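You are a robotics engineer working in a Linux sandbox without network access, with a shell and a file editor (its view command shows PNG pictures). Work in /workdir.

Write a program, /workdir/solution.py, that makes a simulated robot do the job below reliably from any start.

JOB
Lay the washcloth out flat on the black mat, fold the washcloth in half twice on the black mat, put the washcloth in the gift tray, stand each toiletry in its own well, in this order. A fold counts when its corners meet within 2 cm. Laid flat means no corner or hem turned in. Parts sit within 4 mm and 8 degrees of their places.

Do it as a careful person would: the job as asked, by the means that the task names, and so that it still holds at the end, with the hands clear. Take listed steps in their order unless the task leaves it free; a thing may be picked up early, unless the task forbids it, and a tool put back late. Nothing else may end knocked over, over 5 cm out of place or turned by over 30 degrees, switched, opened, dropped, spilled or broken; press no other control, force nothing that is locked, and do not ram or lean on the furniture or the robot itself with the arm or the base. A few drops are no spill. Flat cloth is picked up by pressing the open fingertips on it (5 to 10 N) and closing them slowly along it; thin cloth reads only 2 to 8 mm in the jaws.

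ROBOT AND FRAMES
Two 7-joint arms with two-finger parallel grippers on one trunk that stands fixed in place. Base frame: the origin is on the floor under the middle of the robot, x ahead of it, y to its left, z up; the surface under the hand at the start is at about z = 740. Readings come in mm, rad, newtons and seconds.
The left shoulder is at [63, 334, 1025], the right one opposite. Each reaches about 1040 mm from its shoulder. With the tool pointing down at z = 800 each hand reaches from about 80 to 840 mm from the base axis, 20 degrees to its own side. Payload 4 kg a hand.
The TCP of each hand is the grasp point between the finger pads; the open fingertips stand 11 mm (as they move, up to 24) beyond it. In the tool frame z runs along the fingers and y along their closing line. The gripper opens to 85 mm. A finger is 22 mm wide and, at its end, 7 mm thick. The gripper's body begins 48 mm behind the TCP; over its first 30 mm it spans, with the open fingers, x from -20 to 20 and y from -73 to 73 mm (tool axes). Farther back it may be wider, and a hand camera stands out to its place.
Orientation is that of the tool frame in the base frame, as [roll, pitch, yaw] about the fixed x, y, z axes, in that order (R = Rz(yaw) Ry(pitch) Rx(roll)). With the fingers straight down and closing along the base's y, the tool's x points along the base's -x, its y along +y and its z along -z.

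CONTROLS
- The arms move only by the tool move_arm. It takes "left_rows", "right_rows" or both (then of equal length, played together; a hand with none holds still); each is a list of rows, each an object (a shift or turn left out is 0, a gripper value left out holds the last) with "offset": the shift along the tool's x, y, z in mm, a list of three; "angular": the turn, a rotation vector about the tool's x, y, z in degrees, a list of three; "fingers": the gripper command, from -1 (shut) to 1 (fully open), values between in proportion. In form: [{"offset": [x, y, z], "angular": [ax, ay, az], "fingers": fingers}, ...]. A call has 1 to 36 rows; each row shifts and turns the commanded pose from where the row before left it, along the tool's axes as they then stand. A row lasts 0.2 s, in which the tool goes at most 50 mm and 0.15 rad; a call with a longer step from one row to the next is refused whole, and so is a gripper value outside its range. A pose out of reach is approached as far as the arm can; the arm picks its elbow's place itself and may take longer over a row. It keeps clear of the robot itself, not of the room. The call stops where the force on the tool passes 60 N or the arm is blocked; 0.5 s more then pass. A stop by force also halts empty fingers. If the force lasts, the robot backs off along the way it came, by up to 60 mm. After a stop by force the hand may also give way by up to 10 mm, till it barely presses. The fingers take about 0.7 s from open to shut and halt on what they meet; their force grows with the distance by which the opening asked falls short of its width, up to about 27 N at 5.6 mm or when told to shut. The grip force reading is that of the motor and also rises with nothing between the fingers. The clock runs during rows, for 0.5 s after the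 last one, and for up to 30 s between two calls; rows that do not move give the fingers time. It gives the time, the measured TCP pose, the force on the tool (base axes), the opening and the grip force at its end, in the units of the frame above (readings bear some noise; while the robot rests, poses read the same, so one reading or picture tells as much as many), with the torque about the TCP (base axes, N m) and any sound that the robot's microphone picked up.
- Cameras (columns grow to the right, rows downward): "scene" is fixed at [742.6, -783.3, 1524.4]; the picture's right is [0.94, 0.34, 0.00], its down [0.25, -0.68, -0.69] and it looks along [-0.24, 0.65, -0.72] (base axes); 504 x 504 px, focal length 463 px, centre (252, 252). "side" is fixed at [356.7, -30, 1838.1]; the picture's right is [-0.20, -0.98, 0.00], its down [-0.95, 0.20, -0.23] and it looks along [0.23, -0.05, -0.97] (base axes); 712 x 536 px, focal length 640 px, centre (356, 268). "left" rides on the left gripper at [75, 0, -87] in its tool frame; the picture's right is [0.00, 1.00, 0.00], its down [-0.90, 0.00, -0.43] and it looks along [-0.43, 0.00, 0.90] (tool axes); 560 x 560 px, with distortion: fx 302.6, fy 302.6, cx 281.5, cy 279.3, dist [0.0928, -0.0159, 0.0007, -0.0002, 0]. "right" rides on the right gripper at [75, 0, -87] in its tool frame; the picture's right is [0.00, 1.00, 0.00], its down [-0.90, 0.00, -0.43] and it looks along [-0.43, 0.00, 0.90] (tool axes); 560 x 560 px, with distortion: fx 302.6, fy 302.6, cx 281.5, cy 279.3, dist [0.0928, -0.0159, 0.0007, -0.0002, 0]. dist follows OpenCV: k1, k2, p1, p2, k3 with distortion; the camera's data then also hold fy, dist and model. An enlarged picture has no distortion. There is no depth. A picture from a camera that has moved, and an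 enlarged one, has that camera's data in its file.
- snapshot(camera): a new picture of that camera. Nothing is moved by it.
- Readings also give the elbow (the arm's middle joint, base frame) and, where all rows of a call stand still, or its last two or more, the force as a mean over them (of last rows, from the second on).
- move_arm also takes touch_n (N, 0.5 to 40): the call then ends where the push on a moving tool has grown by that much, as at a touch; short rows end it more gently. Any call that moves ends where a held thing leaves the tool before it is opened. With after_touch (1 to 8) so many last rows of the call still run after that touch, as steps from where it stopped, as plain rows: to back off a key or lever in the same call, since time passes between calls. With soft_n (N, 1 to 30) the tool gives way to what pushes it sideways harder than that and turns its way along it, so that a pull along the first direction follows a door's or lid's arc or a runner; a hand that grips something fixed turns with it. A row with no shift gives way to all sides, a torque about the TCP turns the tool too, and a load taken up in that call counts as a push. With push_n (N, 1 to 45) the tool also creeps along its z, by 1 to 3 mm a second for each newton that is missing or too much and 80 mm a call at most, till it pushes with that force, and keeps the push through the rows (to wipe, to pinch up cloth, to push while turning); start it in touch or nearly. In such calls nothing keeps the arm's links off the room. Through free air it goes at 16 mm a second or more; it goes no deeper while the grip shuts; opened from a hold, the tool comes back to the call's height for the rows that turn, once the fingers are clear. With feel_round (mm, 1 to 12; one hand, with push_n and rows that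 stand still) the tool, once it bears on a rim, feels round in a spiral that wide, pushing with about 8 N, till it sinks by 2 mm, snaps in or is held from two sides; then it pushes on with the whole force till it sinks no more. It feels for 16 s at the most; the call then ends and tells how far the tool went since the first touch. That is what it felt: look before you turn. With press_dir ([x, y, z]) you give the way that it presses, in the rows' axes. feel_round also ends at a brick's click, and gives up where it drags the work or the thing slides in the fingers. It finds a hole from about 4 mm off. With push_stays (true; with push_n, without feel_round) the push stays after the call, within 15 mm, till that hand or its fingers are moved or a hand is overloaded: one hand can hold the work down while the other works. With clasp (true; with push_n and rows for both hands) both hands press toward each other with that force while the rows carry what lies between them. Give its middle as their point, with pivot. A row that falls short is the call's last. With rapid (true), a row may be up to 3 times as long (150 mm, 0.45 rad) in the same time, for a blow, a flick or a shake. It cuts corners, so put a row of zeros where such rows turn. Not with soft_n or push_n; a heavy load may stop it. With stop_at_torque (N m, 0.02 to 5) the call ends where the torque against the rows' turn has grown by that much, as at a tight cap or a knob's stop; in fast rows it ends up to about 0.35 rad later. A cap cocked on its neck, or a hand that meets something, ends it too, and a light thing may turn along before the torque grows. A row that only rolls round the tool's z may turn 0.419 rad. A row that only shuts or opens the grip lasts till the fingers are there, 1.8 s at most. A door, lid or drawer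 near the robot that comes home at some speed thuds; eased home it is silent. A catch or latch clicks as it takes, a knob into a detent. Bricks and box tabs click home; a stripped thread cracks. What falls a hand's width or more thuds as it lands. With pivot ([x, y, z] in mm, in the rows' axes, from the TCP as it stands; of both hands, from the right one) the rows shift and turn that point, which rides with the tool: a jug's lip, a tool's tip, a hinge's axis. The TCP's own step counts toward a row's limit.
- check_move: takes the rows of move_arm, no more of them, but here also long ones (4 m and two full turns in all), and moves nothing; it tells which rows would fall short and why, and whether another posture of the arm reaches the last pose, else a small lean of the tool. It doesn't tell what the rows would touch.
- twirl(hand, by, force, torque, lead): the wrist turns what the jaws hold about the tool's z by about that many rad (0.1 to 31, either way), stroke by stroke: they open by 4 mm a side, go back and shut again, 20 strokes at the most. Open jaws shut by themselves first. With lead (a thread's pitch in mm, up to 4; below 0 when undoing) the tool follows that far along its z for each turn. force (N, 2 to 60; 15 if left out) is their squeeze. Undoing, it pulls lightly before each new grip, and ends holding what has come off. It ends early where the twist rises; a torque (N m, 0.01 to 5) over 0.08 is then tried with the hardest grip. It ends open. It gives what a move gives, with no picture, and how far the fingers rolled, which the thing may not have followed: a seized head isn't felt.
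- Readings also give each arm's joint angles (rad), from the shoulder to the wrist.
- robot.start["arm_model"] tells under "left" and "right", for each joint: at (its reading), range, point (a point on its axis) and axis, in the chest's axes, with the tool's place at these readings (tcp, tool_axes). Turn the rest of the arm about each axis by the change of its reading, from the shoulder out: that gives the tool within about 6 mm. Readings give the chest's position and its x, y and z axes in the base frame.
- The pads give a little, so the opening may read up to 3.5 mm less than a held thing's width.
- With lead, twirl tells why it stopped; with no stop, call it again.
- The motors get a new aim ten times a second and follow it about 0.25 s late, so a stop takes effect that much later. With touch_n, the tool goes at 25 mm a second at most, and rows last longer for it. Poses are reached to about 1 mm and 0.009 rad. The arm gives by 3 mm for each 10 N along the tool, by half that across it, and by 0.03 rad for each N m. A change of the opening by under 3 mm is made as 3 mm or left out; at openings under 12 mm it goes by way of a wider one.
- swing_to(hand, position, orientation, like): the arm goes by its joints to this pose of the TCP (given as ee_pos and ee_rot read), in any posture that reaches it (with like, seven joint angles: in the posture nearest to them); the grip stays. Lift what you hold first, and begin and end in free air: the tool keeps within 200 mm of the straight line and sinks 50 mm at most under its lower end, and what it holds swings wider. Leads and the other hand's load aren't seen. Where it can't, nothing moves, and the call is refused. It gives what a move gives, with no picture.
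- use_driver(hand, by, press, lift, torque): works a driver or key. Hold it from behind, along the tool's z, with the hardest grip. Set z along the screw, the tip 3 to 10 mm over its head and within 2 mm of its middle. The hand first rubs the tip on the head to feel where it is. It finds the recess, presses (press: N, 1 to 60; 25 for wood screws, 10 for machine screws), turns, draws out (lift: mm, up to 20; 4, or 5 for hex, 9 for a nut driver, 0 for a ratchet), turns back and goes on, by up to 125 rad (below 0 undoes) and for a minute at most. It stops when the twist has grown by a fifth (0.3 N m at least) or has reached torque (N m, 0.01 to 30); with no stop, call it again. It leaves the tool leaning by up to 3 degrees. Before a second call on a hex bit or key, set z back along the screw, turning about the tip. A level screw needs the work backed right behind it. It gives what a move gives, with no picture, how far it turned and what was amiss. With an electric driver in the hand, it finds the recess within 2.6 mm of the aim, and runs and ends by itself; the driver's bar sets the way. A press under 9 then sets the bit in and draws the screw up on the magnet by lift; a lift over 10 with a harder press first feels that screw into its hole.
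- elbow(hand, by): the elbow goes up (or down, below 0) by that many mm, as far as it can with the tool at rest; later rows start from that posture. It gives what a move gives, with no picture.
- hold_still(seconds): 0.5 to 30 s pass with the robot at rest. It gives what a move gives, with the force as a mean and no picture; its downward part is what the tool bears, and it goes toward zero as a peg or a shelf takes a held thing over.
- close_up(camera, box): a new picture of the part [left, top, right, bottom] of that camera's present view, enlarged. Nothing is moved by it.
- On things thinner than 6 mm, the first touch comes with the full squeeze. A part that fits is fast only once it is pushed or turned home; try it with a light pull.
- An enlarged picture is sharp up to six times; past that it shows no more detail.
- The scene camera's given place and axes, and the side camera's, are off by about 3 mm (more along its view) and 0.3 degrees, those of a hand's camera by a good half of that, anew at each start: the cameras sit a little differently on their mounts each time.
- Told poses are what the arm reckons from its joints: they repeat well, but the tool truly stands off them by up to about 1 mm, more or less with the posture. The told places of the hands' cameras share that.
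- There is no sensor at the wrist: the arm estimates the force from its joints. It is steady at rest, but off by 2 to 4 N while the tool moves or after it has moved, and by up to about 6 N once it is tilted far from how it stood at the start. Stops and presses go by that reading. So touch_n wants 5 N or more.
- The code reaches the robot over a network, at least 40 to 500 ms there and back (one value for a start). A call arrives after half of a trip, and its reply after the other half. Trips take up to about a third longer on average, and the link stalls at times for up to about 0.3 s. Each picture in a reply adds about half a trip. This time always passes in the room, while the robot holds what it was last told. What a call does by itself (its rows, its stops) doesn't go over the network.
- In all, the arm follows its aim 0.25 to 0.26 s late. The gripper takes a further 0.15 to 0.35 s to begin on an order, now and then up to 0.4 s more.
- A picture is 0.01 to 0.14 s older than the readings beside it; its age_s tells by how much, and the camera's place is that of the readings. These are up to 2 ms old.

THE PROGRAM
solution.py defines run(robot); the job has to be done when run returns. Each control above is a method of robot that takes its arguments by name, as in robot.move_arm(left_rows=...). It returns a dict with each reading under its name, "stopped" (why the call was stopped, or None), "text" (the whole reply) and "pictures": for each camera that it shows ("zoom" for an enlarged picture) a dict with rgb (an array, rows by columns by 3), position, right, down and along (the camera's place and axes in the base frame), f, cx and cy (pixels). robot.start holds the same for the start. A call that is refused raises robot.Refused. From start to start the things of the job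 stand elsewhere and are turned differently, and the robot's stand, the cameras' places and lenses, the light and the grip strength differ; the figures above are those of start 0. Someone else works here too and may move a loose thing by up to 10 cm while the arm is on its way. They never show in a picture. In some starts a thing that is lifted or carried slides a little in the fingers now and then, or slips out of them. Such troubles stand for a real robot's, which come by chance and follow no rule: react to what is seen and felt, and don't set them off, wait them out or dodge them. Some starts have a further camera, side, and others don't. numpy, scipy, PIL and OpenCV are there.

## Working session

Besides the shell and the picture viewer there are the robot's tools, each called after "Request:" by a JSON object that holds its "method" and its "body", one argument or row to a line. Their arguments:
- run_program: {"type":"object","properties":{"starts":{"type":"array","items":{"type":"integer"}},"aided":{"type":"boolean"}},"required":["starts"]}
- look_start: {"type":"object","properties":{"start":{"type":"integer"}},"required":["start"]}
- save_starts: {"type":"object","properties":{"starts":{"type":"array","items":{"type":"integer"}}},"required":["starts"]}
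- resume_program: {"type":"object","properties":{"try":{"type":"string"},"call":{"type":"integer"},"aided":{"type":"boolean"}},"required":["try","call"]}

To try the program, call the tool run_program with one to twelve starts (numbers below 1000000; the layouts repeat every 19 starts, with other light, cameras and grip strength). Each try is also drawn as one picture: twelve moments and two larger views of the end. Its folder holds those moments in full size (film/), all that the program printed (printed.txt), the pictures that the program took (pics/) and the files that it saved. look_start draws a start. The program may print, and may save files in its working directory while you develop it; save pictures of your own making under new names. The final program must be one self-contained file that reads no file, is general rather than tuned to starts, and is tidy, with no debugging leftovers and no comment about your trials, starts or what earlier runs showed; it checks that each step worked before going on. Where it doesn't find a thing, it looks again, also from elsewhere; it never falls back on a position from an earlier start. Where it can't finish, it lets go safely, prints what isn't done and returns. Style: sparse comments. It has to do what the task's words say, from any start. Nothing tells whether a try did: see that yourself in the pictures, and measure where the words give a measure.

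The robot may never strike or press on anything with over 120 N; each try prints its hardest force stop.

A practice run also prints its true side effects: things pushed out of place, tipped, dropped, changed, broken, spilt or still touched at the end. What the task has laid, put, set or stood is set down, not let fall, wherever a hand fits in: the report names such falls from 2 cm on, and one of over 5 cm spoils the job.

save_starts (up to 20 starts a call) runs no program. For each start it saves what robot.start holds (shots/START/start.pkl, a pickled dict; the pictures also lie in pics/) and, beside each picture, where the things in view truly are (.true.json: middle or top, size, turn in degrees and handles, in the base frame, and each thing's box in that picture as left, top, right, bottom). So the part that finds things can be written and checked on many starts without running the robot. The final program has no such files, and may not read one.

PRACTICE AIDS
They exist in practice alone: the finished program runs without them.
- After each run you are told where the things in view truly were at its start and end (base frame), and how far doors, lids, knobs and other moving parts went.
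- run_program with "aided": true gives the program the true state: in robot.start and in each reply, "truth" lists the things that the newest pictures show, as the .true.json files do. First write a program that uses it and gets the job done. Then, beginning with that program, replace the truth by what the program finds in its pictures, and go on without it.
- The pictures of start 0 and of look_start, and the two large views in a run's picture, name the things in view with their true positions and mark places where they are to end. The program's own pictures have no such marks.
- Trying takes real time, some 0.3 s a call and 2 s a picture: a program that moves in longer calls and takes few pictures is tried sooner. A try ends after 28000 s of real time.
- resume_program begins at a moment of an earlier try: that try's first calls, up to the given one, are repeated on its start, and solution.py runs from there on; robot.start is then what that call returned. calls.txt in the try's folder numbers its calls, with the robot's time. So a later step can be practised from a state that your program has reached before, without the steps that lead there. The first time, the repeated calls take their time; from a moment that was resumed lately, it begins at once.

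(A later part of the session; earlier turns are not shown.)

```bash
cd /workdir; mkdir -p dev; cat > dev/ov.py <<'E'
import pickle,json,glob,numpy as np,cv2
for s in range(20):
    st=pickle.load(open(f'shots/{s}/start.pkl','rb'))
    T={}
    for f in glob.glob(f'shots/{s}/pics/*.true.json'):
        for t in json.load(open(f))['things']:
            T[t['name']+('_top' if 'top' in t else '')]=t
    print('==',s,list(st['pictures']),st['left_ee_pos'],st['right_ee_pos'],st['chest position'], st['left_ee_rot'], st['right_ee_rot'])
    for k,t in T.items():
        if k=='washcloth': print('  ',k,t['centre'],t['own_corners'],t['lies_open'],t['top_z'])
        elif any(w in k for w in ('tray','bottle','jar','soap','balm')): print('  ',k,t.get('centre',t.get('top')),t['size'],t['yaw'],t.get('tilt'),t.get('foot_top_z'))
    print('   others',[k for k in T if not any(w in k for w in ('tray','bottle','jar','soap','balm','washcloth'))])
E
python3 dev/ov.py; python3 -c "import mujoco;print(mujoco.__version__)"
```

```text
== 0 ['scene', 'right', 'left', 'side'] [375.4, 25.8, 1048.6] [504.0, -433.1, 1024.2] [0.1, 0.1, 1024.8] [3.141, 0.0, -3.14] [3.142, 0.0, -3.14]
   washcloth [533.0, 50.0, 768.0] [[538.0, 116.0, 749.0], [492.0, 31.0, 745.0], [572.0, -81.0, 745.0], [579.0, 120.0, 745.0]] 0.29 807.0
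   gift tray_top [486.0, -240.0, 746.0] [194.0, 176.0] -90.0 None None
   toner bottle [477.0, -466.0, 785.0] [32.0, 32.0, 90.0] 88.0 0 [740.0, 830.0]
   cream jar [679.0, -408.0, 760.0] [42.0, 42.0, 40.0] 4.0 0 [740.0, 780.0]
   soap carton [774.0, -454.0, 765.0] [24.0, 48.0, 50.0] -64.0 0 [740.0, 790.0]
   serum bottle [480.0, -380.0, 778.0] [25.0, 25.0, 76.0] -102.0 0 [740.0, 816.0]
   balm stick [390.0, -376.0, 771.0] [18.0, 18.0, 62.0] -16.0 0 [740.0, 802.0]
   gift tray [526.0, -240.0, 758.0] [210.0, 270.0, 36.0] -90.0 0 [740.0, 776.0]
   others ['purple colour pan', 'pink colour pan', 'gold grid', 'blue colour pan', 'cream colour pan', 'brown colour pan', 'palette lid', 'palette case']
== 1 ['scene', 'right', 'left', 'side'] [532.6, 107.4, 1013.2] [442.9, -314.9, 1089.7] [-0.1, 0.0, 1024.7] [3.14, 0.0, -3.141] [3.141, 0.002, 3.142]
   washcloth [576.0, 190.0, 766.0] [[586.0, 262.0, 747.0], [526.0, 189.0, 745.0], [583.0, 50.0, 745.0], [648.0, 262.0, 746.0]] 0.31 803.0
   gift tray_top [536.0, -140.0, 746.0] [194.0, 176.0] -90.0 None None
   toner bottle [617.0, -302.0, 785.0] [32.0, 32.0, 90.0] 92.0 0 [740.0, 830.0]
   cream jar [513.0, -308.0, 760.0] [42.0, 42.0, 40.0] -114.0 0 [740.0, 780.0]
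   soap carton [725.0, -293.0, 765.0] [24.0, 48.0, 50.0] 96.0 0 [740.0, 790.0]
   serum bottle [579.0, -400.0, 778.0] [25.0, 25.0, 76.0] -59.0 0 [740.0, 816.0]
   balm stick [407.0, -239.0, 771.0] [18.0, 18.0, 62.0] -130.0 0 [740.0, 802.0]
   gift tray [576.0, -140.0, 758.0] [210.0, 270.0, 36.0] -90.0 0 [740.0, 776.0]
   others ['pink colour pan', 'purple colour pan', 'brown colour pan', 'blue colour pan', 'cream colour pan']
== 2 ['scene', 'right', 'left', 'side'] [445.9, 112.0, 1048.7] [478.4, -258.2, 1072.5] [0.0, -0.1, 1024.8] [-3.14, 0.0, 3.142] [-3.142, 0.0, -3.142]
   washcloth [500.0, 269.0, 763.0] [[520.0, 338.0, 749.0], [444.0, 276.0, 745.0], [480.0, 129.0, 745.0], [575.0, 331.0, 746.0]] 0.33 800.0
   gift tray_top [386.0, -90.0, 746.0] [194.0, 176.0] -90.0 None None
   toner bottle [297.0, -328.0, 785.0] [32.0, 32.0, 90.0] -130.0 0 [740.0, 830.0]
   cream jar [354.0, -260.0, 760.0] [42.0, 42.0, 40.0] 64.0 0 [740.0, 780.0]
   soap carton [692.0, -146.0, 765.0] [24.0, 48.0, 50.0] -69.0 0 [740.0, 790.0]
   serum bottle [442.0, -349.0, 778.0] [25.0, 25.0, 76.0] 68.0 0 [740.0, 816.0]
   balm stick [410.0, -301.0, 771.0] [18.0, 18.0, 62.0] 113.0 0 [740.0, 802.0]
   gift tray [426.0, -90.0, 758.0] [210.0, 270.0, 36.0] -90.0 0 [740.0, 776.0]
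   others ['black mat_top', 'gold grid', 'purple colour pan', 'pink colour pan', 'cream colour pan', 'blue colour pan', 'leaflet', 'brown colour pan']
== 3 ['scene', 'right', 'left', 'side'] [503.1, 206.5, 989.6] [473.0, -267.9, 1043.4] [0.1, -0.2, 1024.7] [-3.141, 0.0, -3.14] [3.141, 0.002, 3.142]
   washcloth [501.0, 239.0, 765.0] [[497.0, 315.0, 748.0], [459.0, 228.0, 746.0], [568.0, 123.0, 745.0], [553.0, 322.0, 746.0]] 0.28 802.0
   gift tray_top [386.0, -90.0, 746.0] [194.0, 176.0] -90.0 None None
   toner bottle [650.0, -179.0, 785.0] [32.0, 32.0, 90.0] -135.0 0 [740.0, 830.0]
   cream jar [343.0, -292.0, 760.0] [42.0, 42.0, 40.0] -41.0 0 [740.0, 780.0]
   soap carton [671.0, -268.0, 765.0] [24.0, 48.0, 50.0] -175.0 0 [740.0, 790.0]
   serum bottle [533.0, -269.0, 778.0] [25.0, 25.0, 76.0] -79.0 0 [740.0, 816.0]
   balm stick [411.0, -309.0, 771.0] [18.0, 18.0, 62.0] 94.0 0 [740.0, 802.0]
   gift tray [426.0, -90.0, 758.0] [210.0, 270.0, 36.0] -90.0 0 [740.0, 776.0]
   others ['black mat_top', 'leaflet', 'gold grid', 'purple colour pan', 'pink colour pan', 'cream colour pan', 'blue colour pan', 'brown colour pan']
== 4 ['scene', 'right', 'left', 'side'] [533.6, 99.9, 992.0] [525.7, -376.1, 992.2] [0.1, -0.0, 1024.8] [-3.141, 0.0, -3.14] [-3.141, 0.0, 3.141]
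   washcloth [543.0, 120.0, 767.0] [[548.0, 188.0, 748.0], [500.0, 108.0, 745.0], [576.0, -11.0, 745.0], [590.0, 196.0, 746.0]] 0.29 805.0
   gift tray_top [536.0, -190.0, 746.0] [194.0, 176.0] -90.0 None None
   toner bottle [692.0, -367.0, 785.0] [32.0, 32.0, 90.0] 46.0 0 [740.0, 830.0]
   cream jar [582.0, -338.0, 760.0] [42.0, 42.0, 40.0] 86.0 0 [740.0, 780.0]
   soap carton [812.0, -321.0, 765.0] [24.0, 48.0, 50.0] 13.0 0 [740.0, 790.0]
   serum bottle [587.0, -419.0, 778.0] [25.0, 25.0, 76.0] 28.0 0 [740.0, 816.0]
   balm stick [502.0, -416.0, 771.0] [18.0, 18.0, 62.0] 26.0 0 [740.0, 802.0]
   gift tray [576.0, -190.0, 758.0] [210.0, 270.0, 36.0] -90.0 0 [740.0, 776.0]
   others ['black mat_top', 'purple colour pan', 'pink colour pan', 'blue colour pan', 'gold grid', 'brown colour pan', 'cream colour pan', 'palette lid']
== 5 ['scene', 'right', 'left', 'side'] [454.5, 69.6, 1025.9] [502.1, -376.3, 1020.9] [0.0, -0.0, 1024.6] [-3.142, 0.0, -3.141] [-3.14, 0.0, 3.141]
   washcloth [518.0, 142.0, 765.0] [[486.0, 211.0, 746.0], [474.0, 114.0, 745.0], [591.0, 26.0, 745.0], [545.0, 230.0, 745.0]] 0.31 803.0
   gift tray_top [436.0, -190.0, 746.0] [194.0, 176.0] -90.0 None None
   toner bottle [685.0, -280.0, 785.0] [32.0, 32.0, 90.0] -20.0 0 [740.0, 830.0]
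   cream jar [513.0, -350.0, 760.0] [42.0, 42.0, 40.0] -135.0 0 [740.0, 780.0]
   soap carton [614.0, -343.0, 765.0] [24.0, 48.0, 50.0] -57.0 0 [740.0, 790.0]
   serum bottle [420.0, -334.0, 778.0] [25.0, 25.0, 76.0] 65.0 0 [740.0, 816.0]
   balm stick [558.0, -408.0, 771.0] [18.0, 18.0, 62.0] 38.0 0 [740.0, 802.0]
   gift tray [476.0, -190.0, 758.0] [210.0, 270.0, 36.0] -90.0 0 [740.0, 776.0]
   others ['black mat_top', 'purple colour pan', 'gold grid', 'pink colour pan', 'cream colour pan', 'blue colour pan', 'brown colour pan', 'leaflet']
== 6 ['scene', 'right', 'left', 'side'] [535.5, 92.7, 1014.2] [477.3, -259.6, 993.8] [-0.1, -0.0, 1024.8] [-3.142, 0.0, 3.142] [-3.142, 0.0, -3.142]
   washcloth [517.0, 175.0, 765.0] [[487.0, 243.0, 748.0], [474.0, 144.0, 745.0], [593.0, 60.0, 745.0], [543.0, 271.0, 745.0]] 0.31 802.0
   gift tray_top [486.0, -140.0, 746.0] [194.0, 176.0] -90.0 None None
   toner bottle [581.0, -293.0, 785.0] [32.0, 32.0, 90.0] -157.0 0 [740.0, 830.0]
   cream jar [390.0, -376.0, 760.0] [42.0, 42.0, 40.0] -79.0 0 [740.0, 780.0]
   soap carton [516.0, -366.0, 765.0] [24.0, 48.0, 50.0] 160.0 0 [740.0, 790.0]
   serum bottle [731.0, -244.0, 778.0] [25.0, 25.0, 76.0] 65.0 0 [740.0, 816.0]
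   balm stick [736.0, -366.0, 771.0] [18.0, 18.0, 62.0] 5.0 0 [740.0, 802.0]
   gift tray [526.0, -140.0, 758.0] [210.0, 270.0, 36.0] -90.0 0 [740.0, 776.0]
   others ['black mat_top', 'purple colour pan', 'pink colour pan', 'gold grid', 'blue colour pan', 'cream colour pan', 'brown colour pan', 'leaflet']
== 7 ['scene', 'right', 'left', 'side'] [446.8, 106.9, 1048.4] [524.4, -262.6, 1012.2] [-0.0, -0.1, 1024.7] [-3.141, 0.0, 3.142] [3.142, -0.002, -3.142]
   washcloth [492.0, 203.0, 764.0] [[474.0, 266.0, 748.0], [444.0, 172.0, 745.0], [570.0, 77.0, 745.0], [499.0, 285.0, 745.0]] 0.32 800.0
   gift tray_top [386.0, -90.0, 746.0] [194.0, 176.0] -90.0 None None
   toner bottle [282.0, -262.0, 785.0] [32.0, 32.0, 90.0] 91.0 0 [740.0, 830.0]
   cream jar [346.0, -250.0, 760.0] [42.0, 42.0, 40.0] -7.0 0 [740.0, 780.0]
   soap carton [670.0, -317.0, 765.0] [24.0, 48.0, 50.0] 141.0 0 [740.0, 790.0]
   serum bottle [448.0, -238.0, 778.0] [25.0, 25.0, 76.0] 36.0 0 [740.0, 816.0]
   balm stick [492.0, -302.0, 771.0] [18.0, 18.0, 62.0] -54.0 0 [740.0, 802.0]
   gift tray [426.0, -90.0, 758.0] [210.0, 270.0, 36.0] -90.0 0 [740.0, 776.0]
   others ['black mat_top', 'gold grid', 'purple colour pan', 'cream colour pan', 'pink colour pan', 'blue colour pan', 'palette lid', 'brown colour pan']
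== 8 ['scene', 'right', 'left', 'side'] [520.0, 157.2, 999.8] [482.4, -250.4, 1018.5] [-0.1, 0.1, 1024.8] [-3.141, 0.0, -3.141] [3.141, 0.0, 3.14]
   washcloth [484.0, 289.0, 764.0] [[480.0, 367.0, 747.0], [429.0, 282.0, 745.0], [505.0, 152.0, 745.0], [536.0, 363.0, 747.0]] 0.32 803.0
   gift tray_top [386.0, -90.0, 746.0] [194.0, 176.0] -90.0 None None
   toner bottle [467.0, -268.0, 785.0] [32.0, 32.0, 90.0] 56.0 0 [740.0, 830.0]
   cream jar [404.0, -242.0, 760.0] [42.0, 42.0, 40.0] -92.0 0 [740.0, 780.0]
   soap carton [532.0, -282.0, 765.0] [24.0, 48.0, 50.0] -87.0 0 [740.0, 790.0]
   serum bottle [326.0, -232.0, 778.0] [25.0, 25.0, 76.0] 111.0 0 [740.0, 816.0]
   balm stick [258.0, -150.0, 771.0] [18.0, 18.0, 62.0] -139.0 0 [740.0, 802.0]
   gift tray [426.0, -90.0, 758.0] [210.0, 270.0, 36.0] -90.0 0 [740.0, 776.0]
   others ['black mat_top', 'gold grid', 'purple colour pan', 'leaflet', 'pink colour pan', 'cream colour pan', 'blue colour pan', 'brown colour pan']
== 9 ['scene', 'right', 'left', 'side'] [540.6, 57.0, 1067.9] [461.2, -424.9, 1088.7] [-0.0, 0.1, 1024.7] [3.142, 0.0, 3.142] [-3.141, 0.002, 3.141]
   washcloth [415.0, 148.0, 765.0] [[424.0, 221.0, 747.0], [366.0, 146.0, 745.0], [422.0, 9.0, 745.0], [471.0, 216.0, 746.0]] 0.3 802.0
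   gift tray_top [336.0, -190.0, 746.0] [194.0, 176.0] -90.0 None None
   toner bottle [516.0, -361.0, 785.0] [32.0, 32.0, 90.0] 14.0 0 [740.0, 830.0]
   cream jar [597.0, -346.0, 760.0] [42.0, 42.0, 40.0] 91.0 0 [740.0, 780.0]
   soap carton [428.0, -331.0, 765.0] [24.0, 48.0, 50.0] 112.0 0 [740.0, 790.0]
   serum bottle [291.0, -330.0, 778.0] [25.0, 25.0, 76.0] 180.0 0 [740.0, 816.0]
   balm stick [205.0, -227.0, 771.0] [18.0, 18.0, 62.0] -97.0 0 [740.0, 802.0]
   gift tray [376.0, -190.0, 758.0] [210.0, 270.0, 36.0] -90.0 0 [740.0, 776.0]
   others ['black mat_top', 'leaflet', 'gold grid', 'purple colour pan', 'cream colour pan', 'palette lid', 'blue colour pan', 'pink colour pan']
== 10 ['scene', 'right', 'left', 'side'] [537.7, 80.0, 1003.4] [489.9, -360.7, 1049.8] [-0.2, 0.2, 1024.6] [-3.142, 0.0, -3.141] [3.142, 0.0, 3.142]
   washcloth [477.0, 183.0, 764.0] [[496.0, 253.0, 747.0], [422.0, 189.0, 745.0], [458.0, 44.0, 745.0], [544.0, 243.0, 745.0]] 0.32 801.0
   gift tray_top [386.0, -140.0, 746.0] [194.0, 176.0] -90.0 None None
   toner bottle [619.0, -208.0, 785.0] [32.0, 32.0, 90.0] -123.0 0 [740.0, 830.0]
   cream jar [518.0, -318.0, 760.0] [42.0, 42.0, 40.0] -49.0 0 [740.0, 780.0]
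   soap carton [367.0, -320.0, 765.0] [24.0, 48.0, 50.0] -112.0 0 [740.0, 790.0]
   serum bottle [439.0, -338.0, 778.0] [25.0, 25.0, 76.0] 18.0 0 [740.0, 816.0]
   balm stick [410.0, -405.0, 771.0] [18.0, 18.0, 62.0] 147.0 0 [740.0, 802.0]
   gift tray [426.0, -140.0, 758.0] [210.0, 270.0, 36.0] -90.0 0 [740.0, 776.0]
   others ['black mat_top', 'leaflet', 'gold grid', 'purple colour pan', 'cream colour pan', 'pink colour pan', 'blue colour pan', 'palette lid']
== 11 ['scene', 'right', 'left', 'side'] [444.0, 119.8, 1055.3] [460.7, -288.4, 1022.3] [0.0, -0.0, 1024.6] [-3.14, 0.0, 3.141] [3.142, 0.001, 3.142]
   washcloth [546.0, 161.0, 765.0] [[563.0, 232.0, 748.0], [495.0, 165.0, 745.0], [532.0, 24.0, 745.0], [614.0, 220.0, 746.0]] 0.31 802.0
   gift tray_top [486.0, -140.0, 746.0] [194.0, 176.0] -90.0 None None
   toner bottle [668.0, -350.0, 785.0] [32.0, 32.0, 90.0] -41.0 0 [740.0, 830.0]
   cream jar [537.0, -410.0, 760.0] [42.0, 42.0, 40.0] 15.0 0 [740.0, 780.0]
   soap carton [795.0, -312.0, 765.0] [24.0, 48.0, 50.0] -154.0 0 [740.0, 790.0]
   serum bottle [507.0, -302.0, 778.0] [25.0, 25.0, 76.0] -76.0 0 [740.0, 816.0]
   balm stick [579.0, -328.0, 771.0] [18.0, 18.0, 62.0] -25.0 0 [740.0, 802.0]
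   gift tray [526.0, -140.0, 758.0] [210.0, 270.0, 36.0] -90.0 0 [740.0, 776.0]
   others ['black mat_top', 'purple colour pan', 'pink colour pan', 'blue colour pan', 'gold grid', 'brown colour pan', 'cream colour pan']
== 12 ['scene', 'right', 'left', 'side'] [434.1, 151.6, 1074.6] [457.2, -294.4, 1084.1] [-0.1, -0.3, 1024.8] [-3.141, 0.0, -3.14] [3.142, 0.002, -3.141]
   washcloth [496.0, 231.0, 766.0] [[491.0, 296.0, 749.0], [452.0, 204.0, 745.0], [568.0, 100.0, 745.0], [510.0, 297.0, 745.0]] 0.3 806.0
   gift tray_top [436.0, -90.0, 746.0] [194.0, 176.0] -90.0 None None
   toner bottle [654.0, -234.0, 785.0] [32.0, 32.0, 90.0] -76.0 0 [740.0, 830.0]
   cream jar [342.0, -345.0, 760.0] [42.0, 42.0, 40.0] 162.0 0 [740.0, 780.0]
   soap carton [365.0, -278.0, 765.0] [24.0, 48.0, 50.0] 175.0 0 [740.0, 790.0]
   serum bottle [483.0, -346.0, 778.0] [25.0, 25.0, 76.0] -171.0 0 [740.0, 816.0]
   balm stick [704.0, -277.0, 771.0] [18.0, 18.0, 62.0] -173.0 0 [740.0, 802.0]
   gift tray [476.0, -90.0, 758.0] [210.0, 270.0, 36.0] -90.0 0 [740.0, 776.0]
   others ['purple colour pan', 'pink colour pan', 'gold grid', 'cream colour pan', 'blue colour pan', 'brown colour pan', 'palette lid', 'leaflet']
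== 13 ['scene', 'right', 'left', 'side'] [376.2, 13.9, 993.2] [516.2, -421.6, 1041.3] [-0.1, -0.1, 1024.8] [-3.14, 0.003, -3.14] [-3.14, 0.002, -3.14]
   washcloth [527.0, 84.0, 765.0] [[548.0, 150.0, 749.0], [473.0, 90.0, 745.0], [506.0, -52.0, 745.0], [588.0, 137.0, 745.0]] 0.3 802.0
   gift tray_top [486.0, -240.0, 746.0] [194.0, 176.0] -90.0 None None
   toner bottle [720.0, -391.0, 785.0] [32.0, 32.0, 90.0] 165.0 0 [740.0, 830.0]
   cream jar [406.0, -381.0, 760.0] [42.0, 42.0, 40.0] 0.0 0 [740.0, 780.0]
   soap carton [536.0, -396.0, 765.0] [24.0, 48.0, 50.0] 154.0 0 [740.0, 790.0]
   serum bottle [395.0, -460.0, 778.0] [25.0, 25.0, 76.0] 139.0 0 [740.0, 816.0]
   balm stick [667.0, -398.0, 771.0] [18.0, 18.0, 62.0] -68.0 0 [740.0, 802.0]
   gift tray [526.0, -240.0, 758.0] [210.0, 270.0, 36.0] -90.0 0 [740.0, 776.0]
   others ['black mat_top', 'purple colour pan', 'pink colour pan', 'gold grid', 'cream colour pan', 'blue colour pan', 'brown colour pan', 'palette lid']
== 14 ['scene', 'right', 'left', 'side'] [376.0, -11.6, 1004.5] [465.6, -430.6, 1047.9] [-0.0, 0.1, 1024.8] [-3.141, 0.0, -3.14] [3.141, 0.0, 3.142]
   washcloth [628.0, 76.0, 766.0] [[604.0, 143.0, 747.0], [590.0, 44.0, 745.0], [702.0, -38.0, 745.0], [647.0, 160.0, 745.0]] 0.29 803.0
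   gift tray_top [586.0, -290.0, 746.0] [194.0, 176.0] -90.0 None None
   toner bottle [814.0, -437.0, 785.0] [32.0, 32.0, 90.0] 176.0 0 [740.0, 830.0]
   cream jar [531.0, -436.0, 760.0] [42.0, 42.0, 40.0] 12.0 0 [740.0, 780.0]
   soap carton [607.0, -533.0, 765.0] [24.0, 48.0, 50.0] 80.0 0 [740.0, 790.0]
   serum bottle [682.0, -447.0, 778.0] [25.0, 25.0, 76.0] -49.0 0 [740.0, 816.0]
   balm stick [530.0, -523.0, 771.0] [18.0, 18.0, 62.0] 48.0 0 [740.0, 802.0]
   gift tray [626.0, -290.0, 758.0] [210.0, 270.0, 36.0] -90.0 0 [740.0, 776.0]
   others ['black mat_top', 'pink colour pan', 'purple colour pan', 'brown colour pan', 'blue colour pan', 'cream colour pan', 'gold grid']
== 15 ['scene', 'right', 'left', 'side'] [496.8, 221.2, 1036.1] [504.4, -200.4, 986.0] [0.1, 0.1, 1024.6] [-3.141, 0.0, 3.141] [3.14, 0.0, -3.14]
   washcloth [514.0, 306.0, 764.0] [[512.0, 381.0, 748.0], [460.0, 298.0, 745.0], [538.0, 168.0, 745.0], [569.0, 381.0, 747.0]] 0.32 802.0
   gift tray_top [436.0, -40.0, 746.0] [194.0, 176.0] -90.0 None None
   toner bottle [561.0, -239.0, 785.0] [32.0, 32.0, 90.0] -69.0 0 [740.0, 830.0]
   cream jar [398.0, -201.0, 760.0] [42.0, 42.0, 40.0] -83.0 0 [740.0, 780.0]
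   soap carton [474.0, -202.0, 765.0] [24.0, 48.0, 50.0] 62.0 0 [740.0, 790.0]
   serum bottle [790.0, -124.0, 778.0] [25.0, 25.0, 76.0] 140.0 0 [740.0, 816.0]
   balm stick [367.0, -278.0, 771.0] [18.0, 18.0, 62.0] -120.0 0 [740.0, 802.0]
   gift tray [476.0, -40.0, 758.0] [210.0, 270.0, 36.0] -90.0 0 [740.0, 776.0]
   others ['black mat_top', 'purple colour pan', 'gold grid', 'pink colour pan', 'cream colour pan', 'blue colour pan', 'brown colour pan', 'leaflet']
== 16 ['scene', 'right', 'left', 'side'] [533.1, 105.1, 993.1] [505.9, -420.7, 1052.5] [0.1, -0.1, 1024.8] [-3.141, 0.0, -3.141] [-3.14, 0.001, -3.14]
   washcloth [538.0, 110.0, 765.0] [[527.0, 176.0, 747.0], [492.0, 84.0, 745.0], [613.0, -20.0, 745.0], [547.0, 189.0, 745.0]] 0.32 802.0
   gift tray_top [486.0, -190.0, 746.0] [194.0, 176.0] -90.0 None None
   toner bottle [771.0, -260.0, 785.0] [32.0, 32.0, 90.0] -130.0 0 [740.0, 830.0]
   cream jar [495.0, -401.0, 760.0] [42.0, 42.0, 40.0] 81.0 0 [740.0, 780.0]
   soap carton [386.0, -418.0, 765.0] [24.0, 48.0, 50.0] 99.0 0 [740.0, 790.0]
   serum bottle [394.0, -328.0, 778.0] [25.0, 25.0, 76.0] -29.0 0 [740.0, 816.0]
   balm stick [495.0, -324.0, 771.0] [18.0, 18.0, 62.0] -157.0 0 [740.0, 802.0]
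   gift tray [526.0, -190.0, 758.0] [210.0, 270.0, 36.0] -90.0 0 [740.0, 776.0]
   others ['purple colour pan', 'pink colour pan', 'gold grid', 'blue colour pan', 'cream colour pan', 'brown colour pan', 'leaflet', 'palette lid']
== 17 ['scene', 'right', 'left', 'side'] [535.1, 98.5, 1014.4] [442.6, -315.2, 1084.9] [0.1, -0.0, 1024.8] [3.142, 0.002, -3.138] [-3.142, 0.0, -3.14]
   washcloth [471.0, 199.0, 765.0] [[484.0, 272.0, 747.0], [421.0, 198.0, 745.0], [475.0, 59.0, 745.0], [526.0, 265.0, 745.0]] 0.3 801.0
   gift tray_top [386.0, -140.0, 746.0] [194.0, 176.0] -90.0 None None
   toner bottle [611.0, -224.0, 785.0] [32.0, 32.0, 90.0] 88.0 0 [740.0, 830.0]
   cream jar [655.0, -354.0, 760.0] [42.0, 42.0, 40.0] -11.0 0 [740.0, 780.0]
   soap carton [311.0, -393.0, 765.0] [24.0, 48.0, 50.0] 78.0 0 [740.0, 790.0]
   serum bottle [584.0, -332.0, 778.0] [25.0, 25.0, 76.0] -8.0 0 [740.0, 816.0]
   balm stick [323.0, -301.0, 771.0] [18.0, 18.0, 62.0] -100.0 0 [740.0, 802.0]
   gift tray [426.0, -140.0, 758.0] [210.0, 270.0, 36.0] -90.0 0 [740.0, 776.0]
   others ['black mat_top', 'leaflet', 'purple colour pan', 'gold grid', 'pink colour pan', 'cream colour pan', 'blue colour pan', 'brown colour pan']
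== 18 ['scene', 'right', 'left', 'side'] [447.9, 105.4, 1044.7] [489.4, -236.7, 1002.8] [-0.0, -0.0, 1024.8] [3.142, 0.0, 3.141] [-3.141, 0.001, -3.14]
   washcloth [534.0, 263.0, 765.0] [[516.0, 331.0, 749.0], [484.0, 236.0, 745.0], [597.0, 136.0, 745.0], [567.0, 349.0, 747.0]] 0.32 805.0
   gift tray_top [486.0, -90.0, 746.0] [194.0, 176.0] -90.0 None None
   toner bottle [786.0, -234.0, 785.0] [32.0, 32.0, 90.0] -65.0 0 [740.0, 830.0]
   cream jar [815.0, -311.0, 760.0] [42.0, 42.0, 40.0] -129.0 0 [740.0, 780.0]
   soap carton [636.0, -281.0, 765.0] [24.0, 48.0, 50.0] 126.0 0 [740.0, 790.0]
   serum bottle [537.0, -354.0, 778.0] [25.0, 25.0, 76.0] 2.0 0 [740.0, 816.0]
   balm stick [394.0, -300.0, 771.0] [18.0, 18.0, 62.0] -176.0 0 [740.0, 802.0]
   gift tray [526.0, -90.0, 758.0] [210.0, 270.0, 36.0] -90.0 0 [740.0, 776.0]
   others ['black mat_top', 'purple colour pan', 'pink colour pan', 'gold grid', 'blue colour pan', 'cream colour pan', 'brown colour pan']
== 19 ['scene', 'right', 'left', 'side'] [453.4, 76.2, 1064.4] [458.4, -428.2, 1041.6] [-0.1, -0.1, 1024.8] [3.141, -0.002, -3.14] [-3.141, 0.002, -3.141]
   washcloth [533.0, 50.0, 768.0] [[538.0, 115.0, 749.0], [492.0, 31.0, 745.0], [572.0, -81.0, 745.0], [579.0, 119.0, 745.0]] 0.29 807.0
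   gift tray_top [486.0, -240.0, 746.0] [194.0, 176.0] -90.0 None None
   toner bottle [476.0, -466.0, 785.0] [32.0, 32.0, 90.0] 88.0 0 [740.0, 830.0]
   cream jar [679.0, -408.0, 760.0] [42.0, 42.0, 40.0] 4.0 0 [740.0, 780.0]
   soap carton [773.0, -455.0, 765.0] [24.0, 48.0, 50.0] -64.0 0 [740.0, 790.0]
   serum bottle [480.0, -380.0, 778.0] [25.0, 25.0, 76.0] -102.0 0 [740.0, 816.0]
   balm stick [389.0, -376.0, 771.0] [18.0, 18.0, 62.0] -16.0 0 [740.0, 802.0]
   gift tray [526.0, -240.0, 758.0] [210.0, 270.0, 36.0] -90.0 0 [740.0, 776.0]
   others ['black mat_top', 'purple colour pan', 'pink colour pan', 'blue colour pan', 'brown colour pan', 'cream colour pan', 'gold grid']
3.10.0
```

```bash
cd /workdir; cat > dev/mont.py <<'E'
import pickle,numpy as np,cv2
for cam,sz in (('scene',(400,400)),('side',(400,300)),('left',(400,400)),('right',(400,400))):
    ims=[]
    for s in range(20):
        st=pickle.load(open(f'shots/{s}/start.pkl','rb'))
        im=cv2.resize(st['pictures'][cam]['rgb'][:,:,::-1],sz,interpolation=cv2.INTER_AREA) if cam in st['pictures'] else np.zeros((sz[1],sz[0],3),np.uint8)
        cv2.putText(im,str(s),(5,25),0,0.9,(0,255,255),2)
        ims.append(im)
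    cv2.imwrite(f'dev/m_{cam}.png',np.vstack([np.hstack(ims[i*5:i*5+5]) for i in range(4)]))
E
python3 dev/mont.py
```

```text
(no output)
```

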